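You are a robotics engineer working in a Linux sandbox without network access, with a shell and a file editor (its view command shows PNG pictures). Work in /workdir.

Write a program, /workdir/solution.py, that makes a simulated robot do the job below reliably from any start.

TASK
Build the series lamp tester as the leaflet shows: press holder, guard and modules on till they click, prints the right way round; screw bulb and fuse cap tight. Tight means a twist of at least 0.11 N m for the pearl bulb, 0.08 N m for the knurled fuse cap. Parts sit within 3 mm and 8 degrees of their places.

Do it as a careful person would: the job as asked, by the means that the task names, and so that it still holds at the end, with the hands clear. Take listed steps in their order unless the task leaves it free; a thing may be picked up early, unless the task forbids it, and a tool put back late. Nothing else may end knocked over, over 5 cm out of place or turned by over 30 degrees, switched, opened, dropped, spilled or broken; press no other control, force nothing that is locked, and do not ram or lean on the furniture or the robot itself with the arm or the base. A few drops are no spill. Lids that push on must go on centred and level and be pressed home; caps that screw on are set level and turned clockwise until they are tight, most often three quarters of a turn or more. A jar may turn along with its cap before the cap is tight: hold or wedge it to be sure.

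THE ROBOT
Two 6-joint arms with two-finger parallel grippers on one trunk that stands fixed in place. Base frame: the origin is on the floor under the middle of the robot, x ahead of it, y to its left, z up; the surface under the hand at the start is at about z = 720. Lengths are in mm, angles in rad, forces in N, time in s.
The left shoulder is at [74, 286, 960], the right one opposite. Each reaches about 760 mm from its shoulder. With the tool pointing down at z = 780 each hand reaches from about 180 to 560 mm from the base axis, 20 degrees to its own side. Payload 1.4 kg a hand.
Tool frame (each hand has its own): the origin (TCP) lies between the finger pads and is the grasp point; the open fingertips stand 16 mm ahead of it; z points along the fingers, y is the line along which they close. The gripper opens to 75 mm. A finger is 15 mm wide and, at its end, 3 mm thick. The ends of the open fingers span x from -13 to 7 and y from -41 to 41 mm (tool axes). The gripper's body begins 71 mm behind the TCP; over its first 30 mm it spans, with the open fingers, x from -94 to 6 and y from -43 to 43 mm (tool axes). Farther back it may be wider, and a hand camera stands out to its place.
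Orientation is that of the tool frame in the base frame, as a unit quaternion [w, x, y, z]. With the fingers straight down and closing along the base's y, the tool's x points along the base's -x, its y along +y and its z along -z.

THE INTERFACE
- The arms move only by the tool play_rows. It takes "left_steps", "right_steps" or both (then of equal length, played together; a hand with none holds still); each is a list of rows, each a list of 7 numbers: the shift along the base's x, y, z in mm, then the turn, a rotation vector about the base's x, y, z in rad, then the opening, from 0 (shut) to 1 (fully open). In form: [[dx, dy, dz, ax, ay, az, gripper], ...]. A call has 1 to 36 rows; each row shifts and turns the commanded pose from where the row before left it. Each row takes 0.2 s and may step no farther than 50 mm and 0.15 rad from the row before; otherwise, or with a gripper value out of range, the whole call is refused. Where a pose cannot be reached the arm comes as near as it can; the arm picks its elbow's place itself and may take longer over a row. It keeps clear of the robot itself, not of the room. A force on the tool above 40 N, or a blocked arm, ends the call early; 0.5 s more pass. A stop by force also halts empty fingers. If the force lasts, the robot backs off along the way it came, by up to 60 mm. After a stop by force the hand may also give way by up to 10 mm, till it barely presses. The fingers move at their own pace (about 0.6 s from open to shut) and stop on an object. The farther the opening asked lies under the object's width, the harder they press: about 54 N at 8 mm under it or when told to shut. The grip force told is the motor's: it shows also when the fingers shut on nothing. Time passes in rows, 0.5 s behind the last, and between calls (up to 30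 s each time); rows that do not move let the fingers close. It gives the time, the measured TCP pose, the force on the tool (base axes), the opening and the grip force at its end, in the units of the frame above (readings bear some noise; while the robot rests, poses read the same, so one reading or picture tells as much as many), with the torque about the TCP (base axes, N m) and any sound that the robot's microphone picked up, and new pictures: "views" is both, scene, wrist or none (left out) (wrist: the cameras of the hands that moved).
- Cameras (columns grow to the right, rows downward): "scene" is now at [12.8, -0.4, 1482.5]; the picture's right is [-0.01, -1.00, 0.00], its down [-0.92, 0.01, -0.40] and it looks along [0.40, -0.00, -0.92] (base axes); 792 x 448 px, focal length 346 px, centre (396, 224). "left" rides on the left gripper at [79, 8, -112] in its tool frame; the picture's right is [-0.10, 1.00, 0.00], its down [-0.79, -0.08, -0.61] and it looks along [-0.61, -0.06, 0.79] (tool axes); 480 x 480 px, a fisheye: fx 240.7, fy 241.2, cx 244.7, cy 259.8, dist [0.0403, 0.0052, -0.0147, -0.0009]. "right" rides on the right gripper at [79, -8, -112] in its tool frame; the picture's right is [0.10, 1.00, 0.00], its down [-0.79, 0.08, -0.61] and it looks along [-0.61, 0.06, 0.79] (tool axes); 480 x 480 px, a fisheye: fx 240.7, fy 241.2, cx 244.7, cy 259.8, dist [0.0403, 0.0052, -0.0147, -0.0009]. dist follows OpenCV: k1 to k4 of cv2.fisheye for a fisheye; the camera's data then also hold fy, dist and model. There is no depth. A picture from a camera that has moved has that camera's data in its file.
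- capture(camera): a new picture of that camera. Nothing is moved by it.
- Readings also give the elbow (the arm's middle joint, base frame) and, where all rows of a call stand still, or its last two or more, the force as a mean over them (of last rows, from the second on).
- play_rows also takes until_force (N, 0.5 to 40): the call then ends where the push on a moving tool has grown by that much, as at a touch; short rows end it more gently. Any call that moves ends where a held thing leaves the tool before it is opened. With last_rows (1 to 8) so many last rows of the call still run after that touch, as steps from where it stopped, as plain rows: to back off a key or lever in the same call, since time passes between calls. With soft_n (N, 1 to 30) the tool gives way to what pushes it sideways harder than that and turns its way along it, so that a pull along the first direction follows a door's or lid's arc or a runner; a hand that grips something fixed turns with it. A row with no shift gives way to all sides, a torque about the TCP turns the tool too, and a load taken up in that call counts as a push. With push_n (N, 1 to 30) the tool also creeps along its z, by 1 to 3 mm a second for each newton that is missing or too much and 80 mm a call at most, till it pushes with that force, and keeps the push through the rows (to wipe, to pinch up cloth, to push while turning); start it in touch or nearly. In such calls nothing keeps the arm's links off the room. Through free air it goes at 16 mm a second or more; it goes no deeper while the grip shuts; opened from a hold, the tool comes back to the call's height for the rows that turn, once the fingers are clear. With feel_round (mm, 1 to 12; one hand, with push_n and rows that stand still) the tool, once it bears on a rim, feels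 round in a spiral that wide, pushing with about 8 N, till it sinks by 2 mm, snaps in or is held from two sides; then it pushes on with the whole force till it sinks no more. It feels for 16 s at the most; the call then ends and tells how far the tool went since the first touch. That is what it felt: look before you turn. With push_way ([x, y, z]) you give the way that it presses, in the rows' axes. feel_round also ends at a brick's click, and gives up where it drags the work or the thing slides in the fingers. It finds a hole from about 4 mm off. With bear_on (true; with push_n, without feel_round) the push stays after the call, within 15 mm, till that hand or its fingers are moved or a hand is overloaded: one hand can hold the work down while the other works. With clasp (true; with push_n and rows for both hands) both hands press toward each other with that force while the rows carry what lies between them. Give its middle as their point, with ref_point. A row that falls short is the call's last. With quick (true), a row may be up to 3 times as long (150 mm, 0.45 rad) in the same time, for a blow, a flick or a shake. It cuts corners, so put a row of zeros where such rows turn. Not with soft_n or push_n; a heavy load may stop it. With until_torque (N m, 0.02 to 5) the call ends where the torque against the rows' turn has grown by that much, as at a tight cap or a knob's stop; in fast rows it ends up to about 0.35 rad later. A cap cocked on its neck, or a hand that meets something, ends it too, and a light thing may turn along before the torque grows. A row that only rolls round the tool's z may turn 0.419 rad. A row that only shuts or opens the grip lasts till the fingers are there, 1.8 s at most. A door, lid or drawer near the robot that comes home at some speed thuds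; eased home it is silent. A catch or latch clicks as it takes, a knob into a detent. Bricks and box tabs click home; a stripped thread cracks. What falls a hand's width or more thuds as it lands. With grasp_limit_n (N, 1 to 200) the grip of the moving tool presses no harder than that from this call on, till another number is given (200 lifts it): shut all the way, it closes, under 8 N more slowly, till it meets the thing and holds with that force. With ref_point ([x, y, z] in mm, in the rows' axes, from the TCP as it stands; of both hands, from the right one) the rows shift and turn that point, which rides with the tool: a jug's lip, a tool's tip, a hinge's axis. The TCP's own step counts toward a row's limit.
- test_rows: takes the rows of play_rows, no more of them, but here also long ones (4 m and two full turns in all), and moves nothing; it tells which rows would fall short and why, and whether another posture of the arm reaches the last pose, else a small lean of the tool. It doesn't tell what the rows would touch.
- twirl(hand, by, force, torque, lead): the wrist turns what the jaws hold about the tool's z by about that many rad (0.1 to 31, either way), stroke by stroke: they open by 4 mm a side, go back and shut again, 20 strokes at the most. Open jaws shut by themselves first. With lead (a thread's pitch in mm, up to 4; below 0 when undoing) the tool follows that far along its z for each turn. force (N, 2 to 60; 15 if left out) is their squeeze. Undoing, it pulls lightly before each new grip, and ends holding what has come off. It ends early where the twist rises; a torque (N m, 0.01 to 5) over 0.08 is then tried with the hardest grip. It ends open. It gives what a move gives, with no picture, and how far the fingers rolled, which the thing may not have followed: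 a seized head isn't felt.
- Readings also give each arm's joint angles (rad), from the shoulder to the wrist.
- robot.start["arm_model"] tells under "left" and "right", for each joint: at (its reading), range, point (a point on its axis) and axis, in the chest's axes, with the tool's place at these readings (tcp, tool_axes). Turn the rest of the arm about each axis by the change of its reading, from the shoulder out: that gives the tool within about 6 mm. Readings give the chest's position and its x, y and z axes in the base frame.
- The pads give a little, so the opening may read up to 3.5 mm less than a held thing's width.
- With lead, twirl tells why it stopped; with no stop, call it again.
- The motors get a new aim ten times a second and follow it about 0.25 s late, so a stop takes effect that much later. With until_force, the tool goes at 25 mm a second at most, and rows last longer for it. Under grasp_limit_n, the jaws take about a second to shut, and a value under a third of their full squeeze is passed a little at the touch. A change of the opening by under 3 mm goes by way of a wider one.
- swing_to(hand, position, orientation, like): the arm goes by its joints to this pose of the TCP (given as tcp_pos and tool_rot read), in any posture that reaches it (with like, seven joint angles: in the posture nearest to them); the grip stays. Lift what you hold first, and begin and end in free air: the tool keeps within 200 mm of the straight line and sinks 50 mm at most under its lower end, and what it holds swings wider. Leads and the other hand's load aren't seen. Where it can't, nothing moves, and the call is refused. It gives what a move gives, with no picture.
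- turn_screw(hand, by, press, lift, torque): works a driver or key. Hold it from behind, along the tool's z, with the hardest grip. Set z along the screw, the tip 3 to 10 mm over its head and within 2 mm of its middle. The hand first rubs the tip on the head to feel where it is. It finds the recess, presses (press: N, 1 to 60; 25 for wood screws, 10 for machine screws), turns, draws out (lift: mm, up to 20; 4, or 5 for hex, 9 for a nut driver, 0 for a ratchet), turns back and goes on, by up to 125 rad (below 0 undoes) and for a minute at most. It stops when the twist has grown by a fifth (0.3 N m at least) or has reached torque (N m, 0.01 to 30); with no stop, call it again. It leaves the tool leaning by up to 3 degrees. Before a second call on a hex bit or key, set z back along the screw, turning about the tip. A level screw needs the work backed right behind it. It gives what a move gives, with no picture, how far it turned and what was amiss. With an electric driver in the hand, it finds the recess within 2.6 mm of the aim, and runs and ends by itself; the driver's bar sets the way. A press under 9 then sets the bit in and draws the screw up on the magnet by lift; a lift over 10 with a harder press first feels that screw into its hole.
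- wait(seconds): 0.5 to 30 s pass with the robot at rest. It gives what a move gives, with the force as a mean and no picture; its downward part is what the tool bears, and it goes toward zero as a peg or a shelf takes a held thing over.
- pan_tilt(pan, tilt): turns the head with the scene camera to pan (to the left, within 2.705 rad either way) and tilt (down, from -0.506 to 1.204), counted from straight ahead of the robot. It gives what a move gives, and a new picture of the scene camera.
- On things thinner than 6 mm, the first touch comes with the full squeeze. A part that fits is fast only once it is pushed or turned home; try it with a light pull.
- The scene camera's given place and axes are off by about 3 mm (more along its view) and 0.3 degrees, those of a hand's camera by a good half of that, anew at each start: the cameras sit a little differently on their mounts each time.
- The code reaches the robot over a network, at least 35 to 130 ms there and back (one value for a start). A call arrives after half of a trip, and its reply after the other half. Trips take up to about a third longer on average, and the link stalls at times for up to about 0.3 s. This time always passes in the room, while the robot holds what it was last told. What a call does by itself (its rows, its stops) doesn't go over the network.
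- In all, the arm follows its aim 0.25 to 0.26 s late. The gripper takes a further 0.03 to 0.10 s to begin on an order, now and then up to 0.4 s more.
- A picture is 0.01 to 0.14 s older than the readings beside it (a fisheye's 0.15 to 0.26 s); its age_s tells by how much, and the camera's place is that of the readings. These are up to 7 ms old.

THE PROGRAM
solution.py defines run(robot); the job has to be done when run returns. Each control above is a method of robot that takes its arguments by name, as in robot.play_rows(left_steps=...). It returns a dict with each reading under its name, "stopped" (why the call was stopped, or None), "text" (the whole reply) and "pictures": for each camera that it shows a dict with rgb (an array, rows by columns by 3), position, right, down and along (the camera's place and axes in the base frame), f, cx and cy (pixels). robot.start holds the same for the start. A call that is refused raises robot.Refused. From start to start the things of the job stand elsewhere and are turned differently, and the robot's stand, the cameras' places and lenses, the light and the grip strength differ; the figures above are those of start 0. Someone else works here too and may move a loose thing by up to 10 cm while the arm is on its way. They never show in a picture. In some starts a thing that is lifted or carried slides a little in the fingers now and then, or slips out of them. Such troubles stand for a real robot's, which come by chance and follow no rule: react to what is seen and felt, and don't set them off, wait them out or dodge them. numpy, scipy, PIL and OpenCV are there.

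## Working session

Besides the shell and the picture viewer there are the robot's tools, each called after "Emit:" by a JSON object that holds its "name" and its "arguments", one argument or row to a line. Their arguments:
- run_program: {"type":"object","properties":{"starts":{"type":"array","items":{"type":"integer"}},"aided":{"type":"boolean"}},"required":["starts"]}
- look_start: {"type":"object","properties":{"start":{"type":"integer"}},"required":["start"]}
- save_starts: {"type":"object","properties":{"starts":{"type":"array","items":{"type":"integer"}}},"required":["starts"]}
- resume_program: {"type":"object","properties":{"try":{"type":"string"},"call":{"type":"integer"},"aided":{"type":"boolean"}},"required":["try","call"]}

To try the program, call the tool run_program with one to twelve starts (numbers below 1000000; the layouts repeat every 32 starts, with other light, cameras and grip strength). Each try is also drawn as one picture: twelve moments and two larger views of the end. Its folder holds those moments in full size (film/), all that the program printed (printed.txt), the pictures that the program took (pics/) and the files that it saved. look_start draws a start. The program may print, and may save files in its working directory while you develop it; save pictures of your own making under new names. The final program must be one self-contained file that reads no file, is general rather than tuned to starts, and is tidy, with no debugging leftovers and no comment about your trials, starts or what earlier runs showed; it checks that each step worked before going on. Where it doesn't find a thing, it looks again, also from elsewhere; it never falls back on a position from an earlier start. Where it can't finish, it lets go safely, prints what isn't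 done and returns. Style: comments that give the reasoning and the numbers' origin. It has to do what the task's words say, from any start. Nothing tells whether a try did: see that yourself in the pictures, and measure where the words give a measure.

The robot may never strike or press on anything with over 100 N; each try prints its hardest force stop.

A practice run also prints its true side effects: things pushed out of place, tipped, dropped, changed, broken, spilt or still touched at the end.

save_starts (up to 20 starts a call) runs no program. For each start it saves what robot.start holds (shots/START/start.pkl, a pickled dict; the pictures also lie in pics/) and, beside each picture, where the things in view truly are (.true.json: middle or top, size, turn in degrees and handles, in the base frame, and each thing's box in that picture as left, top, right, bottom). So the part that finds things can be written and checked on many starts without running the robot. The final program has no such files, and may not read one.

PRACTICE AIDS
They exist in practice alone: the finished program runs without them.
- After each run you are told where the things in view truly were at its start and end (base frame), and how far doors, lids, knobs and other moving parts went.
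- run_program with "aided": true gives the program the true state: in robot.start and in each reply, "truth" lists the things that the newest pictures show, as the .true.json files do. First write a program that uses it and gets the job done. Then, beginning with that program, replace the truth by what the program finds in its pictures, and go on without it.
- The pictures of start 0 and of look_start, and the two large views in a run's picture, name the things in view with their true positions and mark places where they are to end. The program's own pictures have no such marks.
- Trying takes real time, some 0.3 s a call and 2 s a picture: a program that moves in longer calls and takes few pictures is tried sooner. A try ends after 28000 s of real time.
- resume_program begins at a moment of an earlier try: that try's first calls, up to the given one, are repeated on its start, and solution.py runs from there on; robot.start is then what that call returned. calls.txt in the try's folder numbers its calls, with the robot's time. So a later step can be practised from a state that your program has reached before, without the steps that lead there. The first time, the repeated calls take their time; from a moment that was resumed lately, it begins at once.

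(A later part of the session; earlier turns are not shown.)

```bash
cd /workdir; cat src/p3_see.py src/p4_rig.py
```

```text
# ---------------------------------------------------------------------------------- pictures

# Where a colour meets its surroundings, this mix of red, green and blue falls from inside to
# outside.  The other colours may be lighter or darker than what is behind them.
TONES = {'dark': (-1 / 3, -1 / 3, -1 / 3), 'print': (1 / 3, 1 / 3, 1 / 3), 'red': (1, -.6, -.4),
         'pink': (1, -.8, -.2), 'green': (-.5, 1, -.2), 'brass': (0, -.3, -.7)}
# A finger's corners in the tool's frame, y counted from its pad.
FINGER = np.array([(7, 0, 16), (7, 3, 16), (-4, 0, 16), (-4, 3, 16), (8, 24, -52),
                   (12, 24, -72), (12, 0, -72), (-62, 0, -72), (-62, 20, -72)], float)
# Likewise the ends of its two edges that stand out best in the hand's own camera: the inner and the outer one.
FINGER_EDGES = np.array([[(-7, -.3, 12), (-32, .62, -17)], [(7, 2.65, 13), (7, 5.66, -4)]])


def mount(hand):
    """The hand camera's pose in the tool's frame, as the robot gives it."""
    side = SIDE[hand]
    axes = [[-.0975 * side, -.7871, -.609], [.9952, -.0771 * side, -.0597 * side], [0, -.612, .7908]]
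    return pose((79.2, 7.7 * side, -112.3), Rotation.from_matrix(axes).as_matrix())


def sample(image, pixels, how=cv2.INTER_LINEAR):
    flat = pixels.reshape(-1, 2).astype(np.float32)
    grid = np.pad(flat, ((0, 1024 - len(flat) % 1024), (0, 0))).reshape(-1, 1024, 2)    # remap wants rows
    found = cv2.remap(image, grid, None, how).reshape((-1,) + image.shape[2:])
    return found[:len(flat)].reshape(pixels.shape[:-1] + image.shape[2:])


def spread(image, size):
    return cv2.dilate(image.astype(np.uint8), np.ones((size, size), np.uint8))


class View:
    """A picture of a hand's fisheye, with the joint readings at which it was taken."""

    def __init__(self, picture, hand, joints, opening, rig):
        self.lens, self.hand, self.joints = picture, hand, joints
        self.rgb = cv2.GaussianBlur(picture['rgb'].astype(np.float32), (0, 0), .6)
        self.camera = rig.camera(hand, joints)
        self.free = np.zeros(self.rgb.shape[:2], np.uint8)          # 1 where the room shows
        cv2.circle(self.free, (int(picture['cx']), int(picture['cy'])), 262, 1, -1)     # the lens's circle
        self.free[:3] = self.free[:, :3] = self.free[:, -3:] = 0
        self.free[326:, 68:422] = 0                                 # the gripper's body
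        for side in (-1, 1):
            finger = carry(self.camera @ inv(rig.mounts[hand]), (FINGER + Y * opening / 2) * [1, side, 1])
            self.free[self.silhouette(finger, 2)] = 0

    @cached_property
    def shades(self):
        """Logarithms of lightness, of red over green, and of blue over green."""
        red, green, blue = cv2.split(np.log(self.rgb + 6))
        return np.dstack([(red + green + blue) / 3, red - green, blue - green])

    def colours(self, table):
        """Masks of the kit's colours.  They are judged against the table's shade, which cancels the camera's cast."""
        light, red, blue = cv2.split(self.shades - table)
        pale, dark = (light > -.6) & (red < .3), (light < -.4) & (abs(red) < .35)
        masks = {'dark': dark, 'white': pale, 'metal': red < .3, 'print': pale, 'red': red > .55,
                 'green': (red < -.1) | (light > 0), 'brass': dark | (blue < -.2), 'beige': (blue < .03) | dark,
                 'pink': (red > .25) & (red < .6) & (blue > -.02), 'cream': (red - blue > .12) & pale}
        return {name: spread(mask, 3) for name, mask in masks.items()}

    def stand_out(self, mask):
        """For the pixels under the mask: how much (0 to 1) they differ from the plain surface that most of them show."""
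        v, u = np.array(np.nonzero(mask)) / 240 - 1
        terms = np.c_[u ** 0, u, v, u * u, u * v, v * v]            # the light changes slowly over the picture
        miss = shades = self.shades[mask] - np.median(self.shades[mask], 0)
        for scale in (2, 1.5, 1):
            weighed = terms / (1 + np.sum((miss / [.15, .04, .04] / scale) ** 2, 1, keepdims=True)) ** 2
            miss = shades - terms @ np.linalg.solve(weighed.T @ terms + np.eye(6), weighed.T @ shades)
        light, red, blue = miss.T
        # Grain tints a surface by 0.03 at most, and shadows darken it by up to 0.6.
        return np.clip(np.max([np.hypot(red, blue) / .035, light / .12, -light / .55], 0) - 1, 0, 1)

    @cached_property
    def strokes(self):
        """For eight directions of the normal: how well (0 to 100) an edge like that passes by each pixel."""
        tones = (800 * np.log(self.rgb + 20)).astype(np.float32)
        slopes = [cv2.Sobel(tones, cv2.CV_32F, *order, scale=1 / 8) for order in ((1, 0), (0, 1))]
        strongest = np.hypot(*slopes).argmax(2)[..., None]
        dx, dy = (np.take_along_axis(slope, strongest, 2)[..., 0] for slope in slopes)
        # An edge rises by 3 % a pixel somewhere; grain stays under half of that.
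        edge = (cv2.Canny(dx.astype(np.int16), dy.astype(np.int16), 14, 26, L2gradient=True) > 0) * self.free
        return np.array([cv2.GaussianBlur(spread(100 * edge * np.cos(np.arctan2(dy, dx) - k * np.pi / 8) ** 4, 3), (0, 0), .7)
                         for k in range(8)])

    @cached_property
    def busy(self):
        """Where edges lie so close together that no bare surface shows between them."""
        return cv2.morphologyEx((self.strokes.max(0) > 50).astype(np.uint8), cv2.MORPH_CLOSE, np.ones((19, 19), np.uint8))

    def project(self, points):
        local, lens = carry(inv(self.camera), points), self.lens
        radius = np.hypot(local[..., 0], local[..., 1]) + 1e-9
        angle = np.arctan2(radius, local[..., 2])
        bent = angle * np.polyval(np.r_[lens['dist'][::-1], 1], np.minimum(angle ** 2, 2))
        return local[..., :2] * (bent / radius)[..., None] * [lens['f'], lens['fy']] + [lens['cx'], lens['cy']]

    def slopes(self, points):
        """How the points' pixels move with them: an array of 2 x 3 matrices."""
        return np.stack([self.project(points + .1 * axis) - self.project(points) for axis in (X, Y, Z)], -1) / .1

    def sees(self, pixels):
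        return sample(self.free, pixels, cv2.INTER_NEAREST) > 0

    def silhouette(self, points, margin=0):
        mask = np.zeros_like(self.free)
        cv2.fillConvexPoly(mask, cv2.convexHull(np.round(self.project(points)).astype(np.int32)), 1)
        return spread(mask, 2 * margin + 1) > 0

    def without(self, shape, margin=3):
        """The same picture with this shape masked out."""
        view = copy.copy(self)
        for solid in shape:
            if solid.high > solid.low:
                view.free = view.free * ~self.silhouette(solid.hull(), margin)
        return view

    def edges(self, shape, T, scenery=(), spacing=3.):
        """The shape's edge points in sight: places, pixels, outward normals there, and colours."""
        eye = carry(inv(T), self.camera[:3, 3])
        step = round(spacing * np.linalg.norm(eye) / self.lens['f'], 1)
        runs = [(run, solid.colour) for solid in shape for run in solid.edges(eye, step)]
        edges = np.concatenate([run for run, _ in runs] + [np.zeros((0, 3, 3))])
        colours = np.array([colour for run, colour in runs for _ in run])
        points = carry(T, edges[:, 0])
        pixels = self.project(points)
        along, out = (self.project(carry(T, edges[:, 0] + .1 * edges[:, k])) - pixels for k in (1, 2))
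        normals = unit(along[:, ::-1] * [-1, 1])
        normals *= np.sign(np.sum(normals * out, 1))[:, None]
        keep = ~hidden(shape, edges[:, 0], eye) & ~hidden(scenery, points, self.camera[:3, 3])
        return points[keep], pixels[keep], normals[keep], colours[keep]

    def nearest_edges(self, pixels, normals, tones, reach):
        """For each point: how far along its normal the picture's edge lies, and its strength."""
        steps = np.arange(-reach - 1.5, reach + 1.51, .5)
        line = pixels[:, None] + normals[:, None] * steps[:, None]
        along = normals[:, None, ::-1] * [-1, 1]
        profile = sum(sample(self.rgb, line + k * along) for k in (-1, 0, 1)) / 3
        fall = profile[:, :-4] - profile[:, 4:]
        fall = np.where(tones.any(1)[:, None], np.sum(fall * tones[:, None], 2), np.linalg.norm(fall, axis=2) / 1.7)
        before, here, after, steps = fall[:, :-2], fall[:, 1:-1], fall[:, 2:], steps[3:-3]
        peak = (here >= before) & (here > after) & (here > 0) & self.sees(line[:, 3:-3])
        merit = np.where(peak, np.sqrt(abs(here)) * np.exp(-.5 * (steps / reach) ** 2), 0)
        best = np.arange(len(pixels)), merit.argmax(1)
        a, b, c = before[best], here[best], after[best]
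        return steps[best[1]] + .25 * (a - c) / np.minimum(a - 2 * b + c, -1e-6), np.where(merit[best] > 0, b, 0)


@dataclass
class Fit:
    pose: np.ndarray
    score: float = 0.       # the share of the shape's edge points that lie on an edge of the picture
    count: int = 0
    cov: np.ndarray = None


def doubt(sigmas, axes=np.eye(3)):
    """The covariance of a pose whose shifts and turns along these axes have such deviations."""
    both = np.kron(np.eye(2), axes)
    return both @ np.diag(np.square(sigmas)) @ both.T


def fit_fuse(view, shape, guess, cov, scenery):
    """The fuse has mirror ends and next to no edges, but nothing near it is as yellow as its body.

    So the patch that the body should cover, less a blurred copy, is slid over the picture's yellowness.
    """
    body, eye = shape[0], view.camera[:3, 3]
    ring, normals = outline(body.size, .6)
    points = carry(guess, ring + Z * np.arange(body.low + .2, body.high, .4)[:, None, None])
    facing = np.maximum(0, np.sum(unit(eye - points) * (normals @ guess[:3, :3].T), -1))
    facing *= ~hidden(scenery, points, eye) & view.sees(view.project(points))
    if facing.sum() < 10:
        return Fit(guess)
    middle = np.average(points, (0, 1), facing[..., None] + 0 * points)
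    centre, slope = view.project(middle), view.slopes(middle)
    patch = np.histogram2d(*(view.project(points) - centre).reshape(-1, 2).T[::-1], np.arange(-24.5, 25), weights=facing.ravel())[0]
    patch = ndimage.gaussian_filter(np.minimum(patch / np.median(patch[patch > 0]), 1), 1.2).astype(np.float32)
    patch -= ndimage.gaussian_filter(patch, 3)
    yellow = -sample(view.shades[..., 2], centre + grid(range(-34, 35), range(-34, 35))[..., 1::-1])
    likeness = cv2.resize(cv2.matchTemplate(yellow, patch, cv2.TM_CCORR) / np.sum(patch ** 2), None, fx=10, fy=10, interpolation=cv2.INTER_CUBIC)
    shifts = (grid(range(210), range(210))[..., 1::-1] - 104.5) / 10
    J = np.c_[slope, np.cross(middle - guess[:3, 3], slope)]
    weight = np.linalg.inv(J @ cov @ J.T + .3 ** 2 * np.eye(2))
    best = np.unravel_index(np.where(np.sum(shifts @ weight * shifts, -1) < 4 ** 2, likeness, -1).argmax(), likeness.shape)
    # In the fingers or in its pad the body is yellower than its surroundings by 0.35 to 0.7.
    return Fit(nudge(guess, cov @ J.T @ weight @ shifts[best]), min(1, likeness[best] / .45), 50)


def robust_step(J, offsets, strength, reach, cov, strayed):
    """The change of some unknowns that best takes edge points by their offsets, and its covariance.

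    The unknowns have strayed so far from a guess with covariance cov.  A clear edge is good to 0.7 pixels.
    """
    step, prior = np.zeros_like(strayed), np.linalg.inv(cov)
    for scale in np.geomspace(reach, max(.6, reach / 5), 6):        # outliers count less and less
        weights = np.clip(strength / 10, 0, 1) * (strength > 2) / (1 + ((offsets - J @ step) / scale) ** 2) ** 2 / .7 ** 2
        left = np.linalg.inv(J.T @ (J * weights[:, None]) + prior)
        step = left @ (J.T @ (weights * offsets) - prior @ strayed)
    return step, left


def fit(view, shape, guess, cov, reaches=(6, 4, 3, 2, 2), start=None, scenery=(), spacing=3):
    """Moves the shape from guess, as far as cov makes likely, till its edges lie on the picture's.

    A seventh unknown tells by how many pixels blur makes light things seem to grow.
    """
    if shape[0].colour == 'beige':
        return fit_fuse(view, shape, guess, cov, scenery)
    T, bloom = guess if start is None else start, 0.
    prior = block_diag(cov, .3 ** 2)
    for reach in reaches:
        found = view.edges(shape, T, scenery, spacing)
        points, pixels, normals, colours = (values[view.sees(found[1])] for values in found)
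        if len(points) < 8:
            return Fit(T)
        tones = np.array([TONES.get(colour, (0, 0, 0)) for colour in colours])
        offsets, strength = view.nearest_edges(pixels, normals, tones, reach)
        slope = np.einsum('ni,nij->nj', normals, view.slopes(points))
        J = np.c_[slope, np.cross(points - T[:3, 3], slope), (colours == 'print') * 1. - (colours == 'dark')]
        offsets -= J[:, 6] * bloom
        step, left = robust_step(J, offsets, strength, reach, prior, np.r_[gap(T, guess), bloom])
        T, bloom = nudge(T, step), bloom + step[6]
    on_edge = (abs(offsets - J @ step) < 1) & (strength > 3)
    return Fit(T, on_edge.mean(), len(points), left[:6, :6])


def fit_mount(view, opening):
    """The camera's true pose on the tool, from where the open fingers' edges show.  It is some 1.5 mm off the given one."""
    view, found = copy.copy(view), np.zeros(4)          # its shift, and the pixels by which blur thins the fingers
    view.free = np.ones_like(view.free)
    sides = np.array([[1, 1, 1], [1, -1, 1]])[:, None, None]
    points = (np.linspace(FINGER_EDGES[:, 0], FINGER_EDGES[:, 1], 12, axis=1) + Y * opening / 2) * sides
    outward = np.array([-Y, Y])[:, None] * sides
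    for reach in (8, 4, 2):
        view.camera = mount(view.hand) @ pose(found[:3])
        pixels = view.project(points)
        normals = unit(np.gradient(pixels, axis=2)[..., ::-1] * [-1, 1])
        normals *= np.sign(np.sum(normals * (view.project(points + outward) - pixels), -1, keepdims=True))
        pixels, normals = pixels.reshape(-1, 2), normals.reshape(-1, 2)
        offsets, strength = view.nearest_edges(pixels, normals, np.tile(TONES['dark'], (len(pixels), 1)), reach)
        slope = np.einsum('ni,nij->nj', normals, view.slopes(points.reshape(-1, 3))) @ view.camera[:3, :3]
        J = -np.c_[slope, np.ones(len(slope))]
        found += robust_step(J, offsets + found[3], strength, reach, np.diag([2, 2, 2, .3]) ** 2, found)[0]
    return mount(view.hand) @ pose(found[:3])


def best_fit(view, shape, guess, cov, starts, scenery=(), spacing=3):
    """A fit from the most promising of several starting poses."""
    rough = max((fit(view, shape, guess, cov, (9, 6, 3), start, scenery, spacing) for start in starts),
                key=lambda found: found.score * min(found.count, 20))
    return fit(view, shape, guess, cov, (3, 2, 2), rough.pose, scenery)


def grid(xs, ys, z=0.):
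    return np.stack(np.meshgrid(xs, ys, [z], indexing='ij'), -1)[:, :, 0].astype(float)


# ------------------------------------------------------------------------------- calibration

LANDMARKS = ('case', 'left pad', 'right pad', 'leaflet')


class Rig:
    """A Kalman filter over all that is unknown but steady.  Every picture of a landmark ties it together."""

    # An arm's errors: its six joints' offsets, its shoulder's shift and tilt, and its gripper's shift.
    # Their means and deviations were measured on the arms.
    USUAL = [0, .016, 0, 0, 0, 0, 0, 0, -5.8, .002, -.018, -.5, .4, -4.7]
    SPREAD = [.012, .012, .015, .045, .04, .045, 20, 8, 4, .003, .006, .6, .6, 1.3]

    def __init__(self):
        self.mounts = {hand: mount(hand) for hand in SIDE}
        self.state = np.r_[self.USUAL, self.USUAL, np.zeros(4 * len(LANDMARKS))]    # landmarks: place and yaw
        self.cov = np.eye(len(self.state))
        for hand in SIDE:
            # The errors cancel at the TCP to some 1.5 mm when the hand is straight ahead of its shoulder.
            joints, span = inverse(hand, tool((430, 300 * SIDE[hand], 920))), self.span(hand)
            J = self.slope(lambda rig: rig.tool(hand, joints)[:3, 3], span)[:, span]
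            self.cov[np.ix_(span, span)] = np.linalg.inv(np.diag(np.power(self.SPREAD, -2.)) + J.T @ J / 1.5 ** 2)

    @staticmethod
    def span(name):
        if name in SIDE:
            return np.arange(14) + 14 * list(SIDE).index(name)
        return np.arange(4) + 28 + 4 * LANDMARKS.index(name)

    def slope(self, function, span):
        """How a function of the rig changes with this span of its state."""
        value, rig = function(self), copy.copy(self)
        slope = np.zeros((len(value), len(self.state)))
        for k in span:
            rig.state = self.state + 1e-4 * (np.arange(len(self.state)) == k)
            slope[:, k] = (function(rig) - value) / 1e-4
        return slope

    def errors(self, hand):
        """The joints' offsets, and the poses that stand before and behind the ideal arm."""
        offsets, shift, tilt, gripper_shift = np.split(self.state[self.span(hand)], [6, 9, 11])
        return offsets, pose(shoulder(hand) + shift, rot([*tilt, 0])) @ pose(-shoulder(hand)), pose(gripper_shift)

    def tool(self, hand, joints):
        """Where the tool truly is at these readings."""
        offsets, before, behind = self.errors(hand)
        return before @ forward(hand, joints + offsets) @ behind

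    def solve(self, hand, T):
        """The readings at which the tool truly is at a pose, or at each of an array of poses."""
        offsets, before, behind = self.errors(hand)
        return inverse(hand, inv(before) @ T @ inv(behind)) - offsets

    def camera(self, hand, joints):
        return self.tool(hand, joints) @ self.mounts[hand]

    def landmark(self, name):
        *place, yaw = self.state[self.span(name)]
        return pose(place, rot(Z * yaw))

    def put(self, name, T):
        """Forgets what was known of a landmark and takes T for a rough guess."""
        span = self.span(name)
        self.state[span] = *T[:3, 3], yaw_of(T)
        self.cov[span] = self.cov[:, span] = 0
        self.cov[span, span] = np.square([20, 20, .3, .1])

    def age(self, hand):
        """Allows for change since the last picture: the arm sags by its posture, and the loose case creeps."""
        for span, sigmas in ((self.span(hand)[:6], .0006), (self.span('case'), [.3, .3, 0, .0015])):
            self.cov[span, span] += np.square(sigmas)

    def linearise(self, view, name, seen):
        """How far the landmark as seen from the camera lies from its place, and the slope of that."""
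        def miss(rig):
            return gap(rig.camera(view.hand, view.joints) @ seen, rig.landmark(name))
        return miss(self), self.slope(miss, np.r_[self.span(view.hand), self.span(name)])

    def expect(self, view, name):
        """The covariance of where this view shows the landmark."""
        slope = self.linearise(view, name, inv(view.camera) @ self.landmark(name))[1]
        return slope @ self.cov @ slope.T + doubt([1.5, 1.5, 1.5, .005, .005, .006])

    def learn(self, view, name, found):
        # The gears have play; a pad's bevelled edges are less sure still.
        noise = found.cov + doubt([.7, .7, .7, .002, .002, .004]) * (1 if name == 'case' else 5)
        seen, before = inv(view.camera) @ found.pose, self.state
        for _ in range(3):
            error, slope = self.linearise(view, name, seen)
            gain = self.cov @ slope.T @ np.linalg.inv(slope @ self.cov @ slope.T + noise)
            self.state = before - gain @ (error + slope @ (before - self.state))
        self.cov = self.cov - gain @ slope @ self.cov
        view.camera = self.camera(view.hand, view.joints)
```

```bash
cd /workdir; cat src/p5_bench.py src/p6_arm.py
```

```text
# --------------------------------------------------------------------------------- the bench

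class Bench:
    """What is known of the things on the table, and the ways of finding them in pictures."""

    def __init__(self):
        self.rig = Rig()
        self.table_shade = {}       # for each hand's camera
        self.found = []             # the landmarks that have been seen
        self.fitted = []            # the parts that are in the case
        self.entered = {}           # for one that is in its mouth but not yet fast: its height over the seat
        self.loose = {}             # the poses of those that stand or lie about
        self.let_down = []          # (part, place) where a close look did not find it

    def shape(self, landmark):
        if landmark != 'case':
            return {'left pad': PAD + [PAD_HOLE], 'right pad': PAD, 'leaflet': LEAFLET}[landmark]
        shape = CASE + [FUSE_TUBE]
        for part in PARTS:
            if part in self.fitted:
                shape += placed(part.shape, pose(part.seat))
            elif part.hole:
                shape.append(mark(part.hole, part.seat[:2] + (0,), 'dark'))
        return shape

    def fixtures(self, but=None):
        return [solid for name in self.found if name != but for solid in placed(self.shape(name), self.rig.landmark(name))]

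    def parts(self, but=None):
        poses = {**self.loose, **{part: up(self.seat(part), height) for part, height in self.entered.items()}}
        return [solid for part, T in poses.items() if part is not but for solid in placed(part.shape, T)]

    def seat(self, part):
        return self.rig.landmark('case') @ pose(part.seat)

    def at_mouth(self, part, T):
        return np.hypot(*gap(T, self.seat(part))[:2]) < 15

    def rise(self, part, T):
        """How far the part at pose T must go straight up to be well free."""
        return 10 + (part.mouth + part.over if self.at_mouth(part, T) else part.sunk)

    def floor(self, points):
        """The height of the table, pad or panel under each point."""
        height = np.full(points.shape[:-1], TABLE)
        for name in set(self.found) - {'leaflet'}:
            T = self.rig.landmark(name)
            height[self.shape(name)[0].distance(carry(inv(T), points) * [1, 1, 0] - Z) < 0] = T[2, 3]
        return height

    def sight(self, view, name, least=.4):
        """Fits a landmark near where it is expected, if at least that share of it is in sight."""
        view.camera = self.rig.camera(view.hand, view.joints)
        shape, guess, cov = self.shape(name), self.rig.landmark(name), self.rig.expect(view, name)
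        view = view.without(self.parts() + (self.fixtures(but=name) if name == 'leaflet' else []))
        scenery = self.fixtures(but=name) if 'pad' in name else ()
        if view.sees(view.edges(shape, guess, scenery)[1]).sum() < least * len(view.edges(shape, guess)[1]) + 20:
            return Fit(guess)
        shifts = [np.arange(-n, n + 1) * 16 for n in np.minimum(np.sqrt(np.diag(cov)[:2]) // 7, 2)]
        rough = best_fit(view, shape, guess, cov, [pose(shift) @ guess for shift in grid(*shifts).reshape(-1, 3)], scenery, 7)
        # A fit may catch on a side's lower edge, which is often sharper than the upper one.
        hops = [fit(view, shape, guess, cov, (3, 2, 2), pose(4 * hop) @ rough.pose, scenery) for hop in (X, Y, -X, -Y)]
        return max([rough] + hops, key=lambda found: found.score)

    def track(self, view, name, least=.4):
        """Learns from the landmark if the view shows it where it is expected.  Returns its pose in that view, or None."""
        found = self.sight(view, name, least)
        if found.score < .65:
            return None
        seen = inv(view.camera) @ found.pose
        self.rig.learn(view, name, found)
        return view.camera @ seen

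    def rough_place(self, views, masks, name, places, yaws):
        """The pose at which the landmark's face best covers the masks, with a margin round it that doesn't."""
        def votes(points):
            pixels = [view.project(points) for view in views]
            # A miss weighs three hits, or poses that put more of it in sight would win.
            return sum(view.sees(p) * (4. * sample(mask, p, cv2.INTER_NEAREST) - 3) for view, mask, p in zip(views, masks, pixels))
        face = self.shape(name)[0]
        inside = carry(face.frame, grid(*(np.linspace(-.45, .45, 6) * size for size in face.size)).reshape(-1, 3))
        margin = carry(face.frame, outline(tuple(np.add(face.size, 36)), sum(face.size) / 14)[0])
        places = places[votes(places + inside.mean(0)) > 0]
        if not len(places):
            return None
        merits = np.array([votes(places[:, None] + carry(turn(Z * yaw), inside)).mean(1)
                           - votes(places[:, None] + carry(turn(Z * yaw), margin)).mean(1) for yaw in yaws])
        yaw, place = np.unravel_index(merits.argmax(), merits.shape)
        return pose(places[place], rot(Z * yaws[yaw]))

    def find_landmarks(self, views):
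        """Finds the case, the pads beside it and the leaflet behind it, and calibrates the arms on them."""
        for hand in set(SIDE) - set(self.table_shade):
            pixels = [(view, view.project(grid(range(250, 700, 10), range(-480, 481, 10), TABLE)))
                      for view in views if view.hand == hand]
            self.table_shade[hand] = np.median(np.vstack([sample(view.shades, p)[view.sees(p)] for view, p in pixels]), 0)
        self.found = []
        for name in LANDMARKS:
            x, y, _ = self.rig.landmark('case')[:3, 3]
            xs, ys, height, most = {'case': ((330, 720), (-350, 350), PANEL, 45),
                                    'left pad': ((280, 720), (y + 150, 600), PAD_TOP['left pad'], 45),
                                    'right pad': ((280, 720), (-600, y - 150), PAD_TOP['right pad'], 45),
                                    'leaflet': ((x + 70, x + 350), (y - 300, y + 300), TABLE, 24)}[name]
            if name == 'leaflet':           # it has the wall's colour, but is full of drawings
                masks = [view.busy for view in views]
                open_views = [view.without(self.fixtures()) for view in views]
            else:
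                masks = [view.colours(self.table_shade[view.hand])[self.shape(name)[0].colour] for view in views]
                open_views = views
            places = grid(np.arange(*xs, 12), np.arange(*ys, 12), height).reshape(-1, 3)
            T = self.rough_place(open_views, masks, name, places, np.radians(np.arange(-most, most + 1, 4)))
            if T is None:
                continue
            self.rig.put(name, T)
            if name == 'leaflet':           # it is only kept clear of, so its best picture will do
                found, view = max(((self.sight(view, name), view) for view in views), key=lambda pair: pair[0].score)
                if found.score > .6:
                    self.rig.learn(view, name, found)
                self.found.append(name)
                continue
            # The fullest views come first; the others get a second turn once those have narrowed things down.
            waiting = sorted(views, key=lambda view: -view.sees(view.edges(self.shape(name), T)[1]).sum())
            for least in (.6, .35):
                waiting = [view for view in waiting if self.track(view, name, least) is None]
            if len(waiting) < len(views):
                self.found.append(name)
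            for view in views:
                view.camera = self.rig.camera(view.hand, view.joints)

    @lru_cache(8)
    def study(self, view):
        """Masks of the view: where it shows the table, a pad or the panel, how much something stands out from
        those, and for each colour, where it may belong to a part.
        """
        # The table reaches some 350 and 600 mm from the case; what lies far from the camera is too small to tell.
        table = grid(range(-330, 331, 20), range(-580, 581, 20), TABLE - PANEL) + self.rig.landmark('case')[:3, 3]
        surface = view.silhouette(table[np.linalg.norm(table - view.camera[:3, 3], axis=-1) < 520]).astype(np.uint8)
        for number, name in enumerate(reversed(self.found), 2):     # the leaflet stands behind the rest
            shape = placed(self.shape(name), self.rig.landmark(name))
            surface[view.silhouette(hull(shape[:2]), 5)] = 0
            if name != 'leaflet':
                surface[view.silhouette(carry(shape[0].frame, outline(tuple(np.subtract(shape[0].size, 12)), 10)[0]))] = number
            for solid in shape[len(CASE if name == 'case' else PAD):]:      # holes and fittings
                surface[view.silhouette(solid.hull(), 3)] = 0
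        surface *= view.free
        odd = np.zeros(surface.shape, np.float32)
        for number in set(np.unique(surface)) - {0}:
            odd[surface == number] = view.stand_out(surface == number)
        possible = spread((odd > .3) | (surface == 0), 3)
        return surface > 0, odd, {name: mask * possible for name, mask in view.colours(self.table_shade[view.hand]).items()}

    def spots(self, views, colour):
        """Places 30 mm apart at which most views show something unknown of this colour."""
        points = grid(np.arange(210, 750, 3), np.arange(-570, 570, 3))
        points[..., 2] = self.floor(points)
        seen = filled = 0
        for view in views:
            plain, odd, colours = self.study(view)
            pixels = view.project(points + 6 * Z)
            clear = sample(view.without(self.parts(), 6).free * plain, pixels, cv2.INTER_NEAREST)
            seen += clear
            filled += clear * sample(spread(colours[colour] * (odd > .7), 5), pixels, cv2.INTER_NEAREST)
        active = filled > .7 * seen
        tiles, counts = np.unique(np.c_[np.argwhere(active) // 10, points[active][:, 2]], axis=0, return_counts=True)
        return [np.r_[points[int(i) * 10, int(j) * 10, :2] + 13.5, z] for i, j, z in tiles[counts > 2]]

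    def match(self, views, part, T, scenery, slack):
        """Slides the part about pose T.  Returns the best share of its edges that has an edge of the
        picture on it and the right colour inside, and where that is.
        """
        shifts = grid(*[np.arange(-slack, slack + 1, 3)] * 2)
        middle, total, weight = carry(T, part.middle), 0, 0
        for view in views:
            _, pixels, normals, names = view.edges(part.shape, T, scenery)
            slide = view.project(middle + shifts) - view.project(middle)
            slide, on, inside = (p.round().astype(int) @ [1, view.free.shape[1]]        # indices into a flat picture
                                 for p in (slide[..., None, :], pixels, pixels - 1.5 * normals))
            way = np.round(np.arctan2(normals[:, 1], normals[:, 0]) * 8 / np.pi).astype(int) % 8
            free = view.free.take(slide + on, mode='clip')
            hits = view.strokes.take(slide + on + way * view.free.size, mode='clip') * free
            for name in set(names):
                hits[..., names == name] *= self.study(view)[2][name].take(slide + inside[names == name], mode='clip')
            total += hits.sum(-1) / 100 / (len(pixels) + 1)
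            weight += free.sum(-1) / (len(pixels) + 1)
        merit = total / (weight + .25)          # what is barely in sight must not win by luck
        best = np.unravel_index(merit.argmax(), merit.shape)
        return merit[best], pose(shifts[best]) @ T

    def guesses(self, views, part, poses, slack):
        """Tries poses of the part that lie close together.  Returns for each: merit, pose, views and scenery."""
        place = carry(poses[0], part.middle) + 5 * Z
        scenery = [solid for solid in self.fixtures() + self.parts() if solid.distance(place) < 80]
        views = [view for view in views if view.sees(view.project(place)) and not hidden(scenery, place, view.camera[:3, 3])]
        views = sorted(views, key=lambda view: np.linalg.norm(view.camera[:3, 3] - place))[:3]
        return [self.match(views, part, T, scenery, slack) + (views, scenery) for T in poses if views]

    def refine(self, views, part, T, scenery):
        """Fits the part in each view.  Returns the share of all edge points that fit, and the best pose."""
        options = []
        # A fallen part may lean on something, but that has to fit clearly better than lying flat.
        for rise, tilt, trust in ((2, .01, 1), (4, .15, .87))[:1 if T[2, 2] > .999 else 2]:
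            cov = doubt([4, 4, rise, tilt, tilt, .15])
            fits = [fit(view, part.shape, T, cov, (5, 4, 3, 2), scenery=scenery, spacing=2) for view in views]
            good = [found.score * found.count for found in fits]
            options.append((trust * sum(good) / (sum(found.count for found in fits) + 10), fits[np.argmax(good)].pose))
        return max(options, key=lambda option: option[0])

    def trust(self, views, part, T):
        """Clutter fits any small shape.  A true part stands out from what it is on, and has a bare band round it."""
        shares = np.array([[.04, .2], [.02, .1]])       # where little of either shows, it counts as filled by a fifth
        for view in views:
            plain, odd, _ = self.study(view)
            plain = plain & (view.without(self.parts()).free > 0)
            body = np.any([view.silhouette(solid.hull()) for solid in placed(part.shape, T)], 0)
            for share, mask in zip(shares, (body, spread(body, 25) > spread(body, 7))):
                share += np.array([odd[mask & plain].sum(), np.sum(mask & plain)]) / (mask.sum() + 1)
        filled, spilt = shares[:, 0] / shares[:, 1]
        return filled * (1 - spilt) ** 2

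    def search(self, views, part, tumbled=False, last=None):
        """Looks for the part, round its last pose if that is given.  Returns how sure the best find is, and its pose."""
        def weight(T, views):
            """It has likely stayed upright and where it was; a find that has misled before counts less."""
            stayed = last is not None and np.linalg.norm(carry(T, part.middle) - carry(last, part.middle)) < 10
            misled = sum(other is part and np.linalg.norm(place - T[:3, 3]) < 15 for other, place in self.let_down)
            return self.trust(views, part, T) * (.87 + .13 * T[2, 2]) * 1.4 ** stayed * .7 ** misled

        def near(place):
            return last is None or np.hypot(*(place - carry(last, part.middle))[:2]) < 140
        self.loose.pop(part, None)
        stances, seat, fixtures = part.stances(15, tumbled), self.seat(part), placed(self.shape('case'), self.rig.landmark('case'))
        core = part.middle + np.multiply.outer([0, .3, .6], hull(part.shape) - part.middle)
        guesses = []
        for spot in filter(near, self.spots(views, part.shape[0].colour)):
            if spot[2] < PANEL - 5 or tumbled:
                in_pad = [pose(-Z * part.sunk)] if part.sunk and TABLE + 5 < spot[2] < PANEL - 5 else []
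                guesses += self.guesses(views, part, pose(spot) @ np.array(stances + in_pad), 21)
        guesses = [guess for guess in guesses if distance(fixtures, carry(guess[1], core)).min() > -1]
        if last is not None:
            guesses += self.guesses(views, part, [last], 6)
        if tumbled and near(seat[:3, 3]):           # it may be stuck in its mouth, level or cocked
            tilts = [rot(Z * k * np.pi / 6) @ X * tilt for k in range(12) for tilt in part.cocks] + [0 * X]
            guesses += self.guesses(views, part, [up(seat, share * part.mouth) @ turn(tilt) for share in (1, .5) for tilt in tilts], 12)
        distinct = []
        for merit, T, nearest, scenery in sorted(guesses, key=lambda guess: -guess[0]):
            if len(distinct) == 100:
                break
            if not any(alike(T, other[1], 8, .4) for other in distinct):
                distinct.append((merit * weight(T, nearest), T, nearest, scenery))
        finds = [(0, None)]
        for promise, T, nearest, scenery in sorted(distinct, key=lambda guess: -guess[0])[:8]:
            if 1.2 * promise > max(sure for sure, _ in finds):
                share, T = self.refine(nearest, part, T, scenery)
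                finds.append((share * self.match(nearest, part, T, scenery, 3)[0] * weight(T, nearest), T))
        return max(finds, key=lambda find: find[0])

    def depth(self, view, part, seat):
        """How high the view shows the part over its seat; None if it is not in its mouth."""
        starts = [up(seat, height) for height in np.arange(0, part.mouth + 1, 4)]
        found = best_fit(view, part.shape, seat, doubt([.4, .4, 8, .004, .004, .01]), starts, self.fixtures())
        # An empty hole has edges enough for a fit, but not the part's colours inside them.
        merit = self.match([view], part, found.pose, self.fixtures(), 0)[0]
        #@ dbg('check', part, found.pose, f'{found.score:.2f}/{found.count} merit {merit:.2f} {g6(gap(found.pose, seat))}')
        height = gap(found.pose, seat)[2]
        # Parts give over 0.3, holes under 0.2.
        return height if found.score * merit > .24 and -3 < height < part.mouth - 3 else None

    def contrast(self, view, part, T):
        """By how much the part's print at pose T is lighter where it should be than opposite there."""
        pixels = view.project(carry(T, np.array(part.light) * np.array([[[1, 1, 1]], [[-1, -1, 1]]])))
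        light, dark = sample(view.shades, pixels)[..., 0]
        return np.mean((light - dark) * view.sees(pixels).all(0))

    def turn_right(self, view, part, T):
        """The upright part's pose, turned half round if its print says so."""
        poses = [fit(view, part.shape, T @ turn(Z * yaw), doubt([2, 2, 2, .01, .01, .05]), (3, 2, 2)).pose for yaw in (0, np.pi)]
        return max(poses, key=lambda T: self.contrast(view, part, T))


# ---------------------------------------------------------------------------------- the arms

OPEN = 75.
# Measured on the arms, joint by joint: the stiffness (N m a rad), and a dying shake that is just
# wide enough to break the joint's friction.
STIFFNESS = np.array([80, 80, 80, 10, 10, 10.])
SHAKE = np.outer([1.5, 1.5, -1.3, -1.3, 1.1, 1.1, -.9, -.9, .7, .7, 0], [4.9, 14, -7, 7, 7, 7]) / 1000


def lag(hand, joints):
    """How far each moving joint was measured to trail its aim.  The shoulder's friction grows with the reach."""
    reach = np.hypot(*(forward(hand, joints)[:3, 3] - shoulder(hand))[:2])
    return np.array([4, 5.5 + reach / 45, 9.5, 8.5, 8, 7]) / 1000


def room(joints):
    """How far the joints stay from their limits; negative where they are beyond them or NaN."""
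    return np.nan_to_num(np.minimum(joints - JOINT_LOW, JOINT_HIGH - joints).min(-1), nan=-1)


class Arm:
    """One arm: its readings, and moves that make up for its soft and sticking joints."""

    def __init__(self, robot, hand, rig):
        self.robot, self.hand, self.rig = robot, hand, rig
        self.reading = robot.start
        self.aim = self.joints              # where the joints would stand without friction
        self.adrift = np.ones(6, bool)      # the joints whose aim is only a guess
        self.opening = OPEN
        self.part = self.held = None        # the part in the fingers, and its pose in the tool's frame
        self.gripped = 0.                   # how wide that part read when it was taken
        self.clicked = False
        self.set_fingers(OPEN)
        rig.mounts[hand] = fit_mount(self.look(), OPEN)

    @property
    def joints(self):
        w, x, y, z = self.reading[self.hand + '_tool_rot']
        return inverse(self.hand, pose(self.reading[self.hand + '_tcp_pos'], Rotation.from_quat([x, y, z, w]).as_matrix()))

    @property
    def width(self):
        return self.reading[self.hand + '_grip_width']

    @property
    def pose(self):
        return self.pose_at(self.joints)

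    @property
    def load(self):
        """The held part's shape, where it is now."""
        return placed(self.part.shape, self.pose @ self.held) if self.part else []

    def pose_at(self, joints):
        return self.rig.tool(self.hand, joints)

    def solve(self, T):
        return self.rig.solve(self.hand, T)

    def raised(self, T, height):
        """T lifted straight up, and leant outward about its origin if it would be out of reach."""
        outward = unit((T[:3, 3] - shoulder(self.hand)) * [1, 1, 0])
        leant = np.array([nudge(T, np.r_[Z * height, np.cross(outward, Z) * tilt]) for tilt in np.arange(0, .7, .02)])
        return leant[np.minimum(room(self.solve(leant)), .15).argmax()]

    def play(self, path, still=1, views='none', **options):
        """Aims the joints along the path.  Returns whether the robot played it to its end."""
        steps = []
        for joints in path:
            step = gap(forward(self.hand, joints), forward(self.hand, self.aim))
            count = int(max(np.linalg.norm(step[:3]) / 45, np.linalg.norm(step[3:]) / .14)) + 1     # a row's limits
            steps += [step / count] * count
            self.aim = joints
        rows = [[*map(float, step), float(min(1, self.opening / OPEN))] for step in steps + [np.zeros(6)] * still]
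        for first in range(0, len(rows), 36):
            options[self.hand + '_steps'] = rows[first:first + 36]
            try:
                self.reading = self.robot.play_rows(views=views, **options)
            except self.robot.Refused as refusal:
                self.aim, self.adrift = self.joints, np.ones(6, bool)
                raise Trouble(f'a move was refused ({refusal})') from refusal
            self.clicked |= any(line.startswith('heard') and 'snap' in line for line in self.reading['text'].split('\n'))
            stopped = self.reading['stopped']
            if stopped:                     # the robot now aims at the pose it has
                self.aim, self.adrift = self.joints, np.ones(6, bool)
            if self.part and ('left the tool' in (stopped or '') or self.width < self.gripped - 3.5):
                name, self.part = self.part.name, None
                raise Trouble(f'the {name} slipped out of the fingers')
            if stopped:
                return False
        return True

    def line(self, start, T, pace=1.):
        """Joints, row by row, that take the tool straight from those at start to pose T."""
        end = self.solve(T)
        if room(end) < -.02:
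            raise Trouble('a pose is out of reach')
        A = forward(self.hand, start)
        step = gap(forward(self.hand, end), A)
        count = int(max(np.linalg.norm(step[:3]) / 30, np.linalg.norm(step[3:]) / .1, abs(end - start).max() / .12) / pace) + 1
        shares = np.arange(1, count + 1) / count
        blend = start + np.outer(shares, end - start)
        straight = inverse(self.hand, np.array([pose(A[:3, 3] + share * step[:3], forward(self.hand, joints)[:3, :3])
                                                for share, joints in zip(shares, blend)]))
        return straight if room(straight).min() > -.02 else blend

    def follow(self, path, free=True, **options):
        """Takes the joints along the path, each aimed ahead by its lag.  free: nothing is touched."""
        start, trail = self.joints, lag(self.hand, path[-1])
        lead, aims = self.aim - start, []
        for joints, step in zip(path, np.diff(np.vstack([start, path]), axis=0)):
            lead = lead + np.minimum(abs(step) / .003, 1) * (trail * np.sign(step) - lead)
            aims.append(joints + lead)
        done = self.play(aims, **options)
        if done and free:
            if not alike(self.pose, self.pose_at(path[-1]), 35, .15):
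                return False
            # A joint that has moved trails by its lag; what it missed beyond that is sag.
            moved = (abs(self.joints - start) > .012) & (abs(lead) > .9 * trail)
            self.aim = self.aim + moved * np.where(self.adrift, 1, .4) * (self.joints - path[-1])
            self.adrift &= ~moved
        return done

    def move(self, *poses, pace=1., free=True):
        path = [self.joints]
        for T in poses:
            path += list(self.line(path[-1], T, pace))
        if not self.follow(path[1:], free) and free:
            raise Trouble(f'the {self.hand} arm did not get there ({self.reading["stopped"] or "it fell short"})')

    def bearing(self, joints, force):
        """The aim that makes the arm at these joints bear straight down with this force.

        Just aiming the tool lower would also push it sideways, as the wrist is softer than the rest.
        """
        return joints - jacobian(self.hand, joints + self.rig.errors(self.hand)[0])[2] / 1000 * force / STIFFNESS

    def shake(self, T, force=0):
        return self.play(self.bearing(self.solve(T), force) + SHAKE)

    def land(self, T, within):
        """Comes to rest close to T.  A sticking joint can't make small steps, but settles near its aim when shaken."""
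        if not alike(T, self.pose, 8, .03):
            self.move(T, pace=.7)
        foot = self.held if self.part else pose()
        for _ in range(4):
            if alike(T @ foot, self.pose @ foot, (within, within, 1.8), .012):
                break
            if self.shake(T):
                self.aim = self.aim + np.where(self.adrift, 1, .5) * (self.joints - self.aim)
                self.adrift[:] = False

    def push(self, force):
        return self.play(np.linspace(self.aim, self.bearing(self.joints, force), 5)[1:], still=2)

    def set_fingers(self, opening, **options):
        self.part, self.opening = None, opening
        self.play([], still=2, **options)

    def look(self):
        """A picture with the arm at rest; one taken on the move would be older than the readings."""
        for _ in range(4):
            before = self.joints
            self.play([], views='wrist')
            if abs(self.joints - before).max() < .004:
                break
        opening = max(self.width, 14)       # or the fingers' masks would cover the thin fuse
        return View(self.reading['pictures'][self.hand], self.hand, self.joints, opening, self.rig)
```

```bash
cd /workdir; cat src/p7_plan.py
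```

```text
# ---------------------------------------------------------------------------------- planning

PAD_MIDDLE = np.array([1.5, 0, 10.5])       # 5.5 mm from a finger's end and from both its edges
SPARE = 14.                                 # by how much the fingers open wider than a part
REGRIP = 3.                                 # the cost of setting a part down and taking it anew


def gripper_points():
    """Points on the shut gripper, in the tool's frame; the fourth column is -1 or 1 on a finger.

    The fingers, the camera and the wrist's motor were measured in the other hand's pictures.
    """
    points = [(x, side * y, z, side) for side in (-1, 1)
              for z, back in ((16, -4), (9, -10), (2, -16), (-9, -25), (-21, -35), (-40, -55), (-57, -90))
              for x in np.linspace(back, 7, int((7 - back) / (9 - z / 4)) + 2) for y in (0, 3 + (16 - z) * .31)]
    points += [(x, y, z, 0) for x in (-94, -60, -27, 8) for y in (-43, -14, 14, 43) for z in (-71, -101)]
    points += [(x, y, z, 0) for x in (50, 77, 99) for y in (-19, 19) for z in (-111, -133)]
    points += [(x - 44, y, z, 0) for x, y, _ in outline((192,), 40)[0] for z in (-145, -210)]
    return np.array(points)


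GRIPPER = gripper_points()
# Away from the fingertips the gripper's shape and place are less sure, so it keeps up to 8 mm more off.
MARGIN = np.clip((9 - GRIPPER[:, 2]) / 8, 0, 8)


def gripper(T, opening):
    """The gripper's points for an array of tool poses and openings."""
    points = GRIPPER[:, :3] + np.multiply.outer(np.asarray(opening) / 2, np.outer(GRIPPER[:, 3], Y))
    return points @ T[..., :3, :3].swapaxes(-1, -2) + T[..., None, :3, 3]


def clearance(obstacles, points, margin=0):
    """For each set of points: how far it stays from the obstacles and the table."""
    middle = points.mean((0, 1))
    radius = np.linalg.norm(points - middle, axis=-1).max()
    near = [solid for solid in obstacles if solid.distance(middle) < radius + 25]
    return (np.minimum(distance(near, points), points[..., 2] - TABLE) - margin).min(-1)


@lru_cache(None)
def grips(part):
    """The ways to hold a part: tool poses in its frame, its widths there, and their costs.

    The fingers always close across the part's axis, on two flats or on a diameter.
    """
    found = []
    for rank, (low, high, widths) in enumerate(part.holds):
        for quarter, pitch, back in itertools.product(range(max(1, 4 // len(part.symmetry))), np.arange(-30, 30) * np.pi / 30, (0, 5)):
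            corner = 5.5 * (abs(np.cos(pitch)) + abs(np.sin(pitch)))
            height = low + corner if abs(pitch) < np.pi / 2 else high - corner
            # Holding it 5 mm short keeps the fingertips off the table when a thin part lies there.
            grip = turn(Z * quarter * np.pi / 2) @ tool((-back * np.sign(pitch), 0, height), 0, pitch) @ pose(-PAD_MIDDLE)
            width = widths[-1 + quarter % 2]
            if distance(part.shape, gripper(grip, width + 1.5)).min() > 0:
                found.append((grip, width, rank + back / 5))
    return [np.array(column) for column in zip(*found)]


class Planner:
    """Chooses hands, grips, places for a change of grip, and ways through the air."""

    def __init__(self, bench, arms):
        self.bench, self.arms = bench, arms
        self.failed = []        # the tool's poses at which a grip on the present part has failed

    def obstacles(self, but):
        return self.bench.fixtures() + self.bench.parts(but)

    def costs(self, arm, part, T, tools, widths, seated=False, least=0):
        """What it costs to hold the part at pose T, for each of its symmetric turns and each tool pose in its frame."""
        tools = T @ part.symmetry[:, None] @ tools
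        joints = arm.solve(tools)
        slack = np.minimum(room(joints), room(arm.solve(up(tools, self.bench.rise(part, T)))))
        tilt, slope = np.arccos(np.clip(-tools[..., 2, 2], -1, 1)), tools[..., 2, 1]
        # An upright tool sees and feels best, and a stretched elbow wavers; both count most at the seat.
        cost = (2.5 if seated else 1) * (tilt ** 2 + .8 * np.fmax(0, -.4 - joints[..., 2]) ** 2)
        cost += 5 * slope ** 2 + (np.maximum(0, .3 - slack) / .2) ** 2
        possible = (slack > .03 + least / 100) & (tilt < 1.15) & (abs(slope) < .4)
        cost[~possible] = np.inf
        if possible.any():
            opening = np.minimum(np.broadcast_to(widths, cost.shape)[possible] + SPARE, OPEN)
            clear = clearance(self.obstacles(part), gripper(tools[possible], opening), MARGIN)
            cost[possible] += np.where(clear > least, (np.maximum(0, 1.5 - clear) / 2) ** 2, np.inf)
        return cost

    def grip_costs(self, part, T, seated=False):
        """The costs for each arm, symmetric turn and grip."""
        tools, widths, own = grips(part)
        return np.array([self.costs(arm, part, T, tools, widths, seated) + own / 2 for arm in self.arms])

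    def stops(self, part, tumbled):
        """Poses on free places of the table, in easy reach, at which the part could be set down."""
        places = grid(range(320, 521, 20), range(-440, 441, 20), TABLE).reshape(-1, 3)
        places = places[distance(self.obstacles(part), places + 8 * Z) > 60]
        spots = {tuple(min(places, key=lambda place: np.hypot(place[0] - 340, place[1] - y))) for y in (-300, -120, 0, 120, 300)}
        return [pose(spot) @ T for spot in sorted(spots) for T in part.stances(30, tumbled)]

    def prospects(self, part, tumbled):
        """The stops, the cost of getting the part home from each, and the same for each arm and grip
        by way of a stop and straight.  A print can be read only on an upright part, so one that has
        a print goes straight home only from there.
        """
        stops = self.stops(part, tumbled)
        at_stops = np.array([self.grip_costs(part, T).min(1) for T in stops])
        straight = self.grip_costs(part, self.bench.seat(part), seated=True).min(1)
        ready = np.array([upright(T) or not part.light for T in stops])[:, None, None]
        by_stop = np.full_like(straight, np.inf)
        for _ in range(4):
            from_stops = REGRIP + (at_stops + np.minimum(by_stop, np.where(ready, straight, np.inf))).min((1, 2))
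            by_stop = (at_stops + from_stops[:, None, None]).min(0)
        return stops, from_stops, by_stop, straight

    def pick(self, part):
        """The arm, the tool's pose in the part's frame, and the part's width, for picking it up."""
        T = self.bench.loose[part]
        _, _, onward, straight = self.prospects(part, not upright(T))
        if upright(T) or not part.light:
            onward = np.minimum(onward, straight)
        total = self.grip_costs(part, T) + onward[:, None]
        tools = T @ part.symmetry[:, None] @ grips(part)[0]
        for arm, costs in zip(self.arms, total):
            # Among equals it keeps to the posture that it has; the camera should see the part; what failed is avoided.
            costs += .1 * np.nan_to_num(abs(arm.solve(tools) - arm.joints).max(-1))
            costs += hidden(self.obstacles(part), carry(T, part.middle), (tools @ mount(arm.hand))[..., :3, 3])
            costs += sum(abs(tools - failed)[..., :3, :3].max((-1, -2)) < .3 for failed in self.failed)
        if np.isinf(total.min()):
            raise Trouble(f'no grip gets the {part.name} home from where it is')
        arm, spin, grip = np.unravel_index(total.argmin(), total.shape)
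        return self.arms[arm], part.symmetry[spin] @ grips(part)[0][grip], grips(part)[1][grip]

    def destination(self, arm, taken_at, home=True):
        """Where the held part goes next: its pose, and whether that is its seat.  Failing all else it goes back."""
        part, grip, tumbled = arm.part, inv(arm.held)[None], not upright(taken_at)
        stops, onward, _, _ = self.prospects(part, tumbled)
        options = [(T, False, cost) for T, cost in zip(stops, onward) if np.isfinite(cost)]
        options += [(self.bench.seat(part), True, 0)] * (home and not (tumbled and part.light))
        # The true grip is a little off the planned one; fingertips that touch down early do no harm.
        total = np.array([self.costs(arm, part, T, grip, arm.gripped, seated, -3)[:, 0] + cost for T, seated, cost in options])
        if not np.isfinite(total).any():
            return taken_at, False
        option, spin = np.unravel_index(total.argmin(), total.shape)
        return options[option][0] @ part.symmetry[spin], options[option][1]

    def stroke(self, part, longest):
        """The arm, grip, width and falling angles of the best stroke on a seated part, of so many 15 degree steps at most."""
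        costs = self.grip_costs(part, self.bench.seat(part), seated=True)
        options = []
        for steps in range(min(2, longest), longest + 1):
            worst = np.max([np.roll(costs, k, 1) for k in range(steps + 1)], 0) + 10 / (steps + 1)  # short ones need more regrips
            options.append((worst.min(), steps, np.unravel_index(worst.argmin(), worst.shape)))
        cost, steps, (arm, spin, grip) = min(options)
        if np.isinf(cost):
            raise Trouble(f'no hand can work on the {part.name} in its seat')
        angles = (spin - np.arange(3 * steps + 1) / 3) * 2 * np.pi / len(part.symmetry)
        return self.arms[arm], grips(part)[0][grip], grips(part)[1][grip], angles

    def route(self, arm, goal):
        """Poses that lead up, across and down to the goal, as low as leaves 20 mm of room on the way across."""
        start, step = arm.pose, gap(goal, arm.pose)
        if np.hypot(*step[:2]) < 20 and np.linalg.norm(step[3:]) < .15:
            return [goal]
        obstacles = self.obstacles(arm.part)
        load = carry(arm.held, hull(arm.part.shape)) if arm.part else np.zeros((0, 3))
        options = []
        for height in np.arange(min(start[2, 3], goal[2, 3]), 1030, 15):
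            ends = [arm.raised(T, height - T[2, 3]) if height > T[2, 3] else T for T in (start, goal)]
            if room(arm.solve(np.array(ends))).min() < -.02:
                continue
            way = np.array([ends[0]] + [arm.pose_at(joints) for joints in arm.line(arm.solve(ends[0]), ends[1], .6)])
            points = np.concatenate([gripper(way, max(arm.width, arm.opening)), [carry(T, load) for T in way]], 1)
            clear = clearance(obstacles, points).min()
            options.append((min(clear, 20) - height / 100, ends))
            if clear >= 20:
                break
        if not options:
            raise Trouble('a pose is out of reach')
        return max(options, key=lambda option: option[0])[1] + [goal]
```

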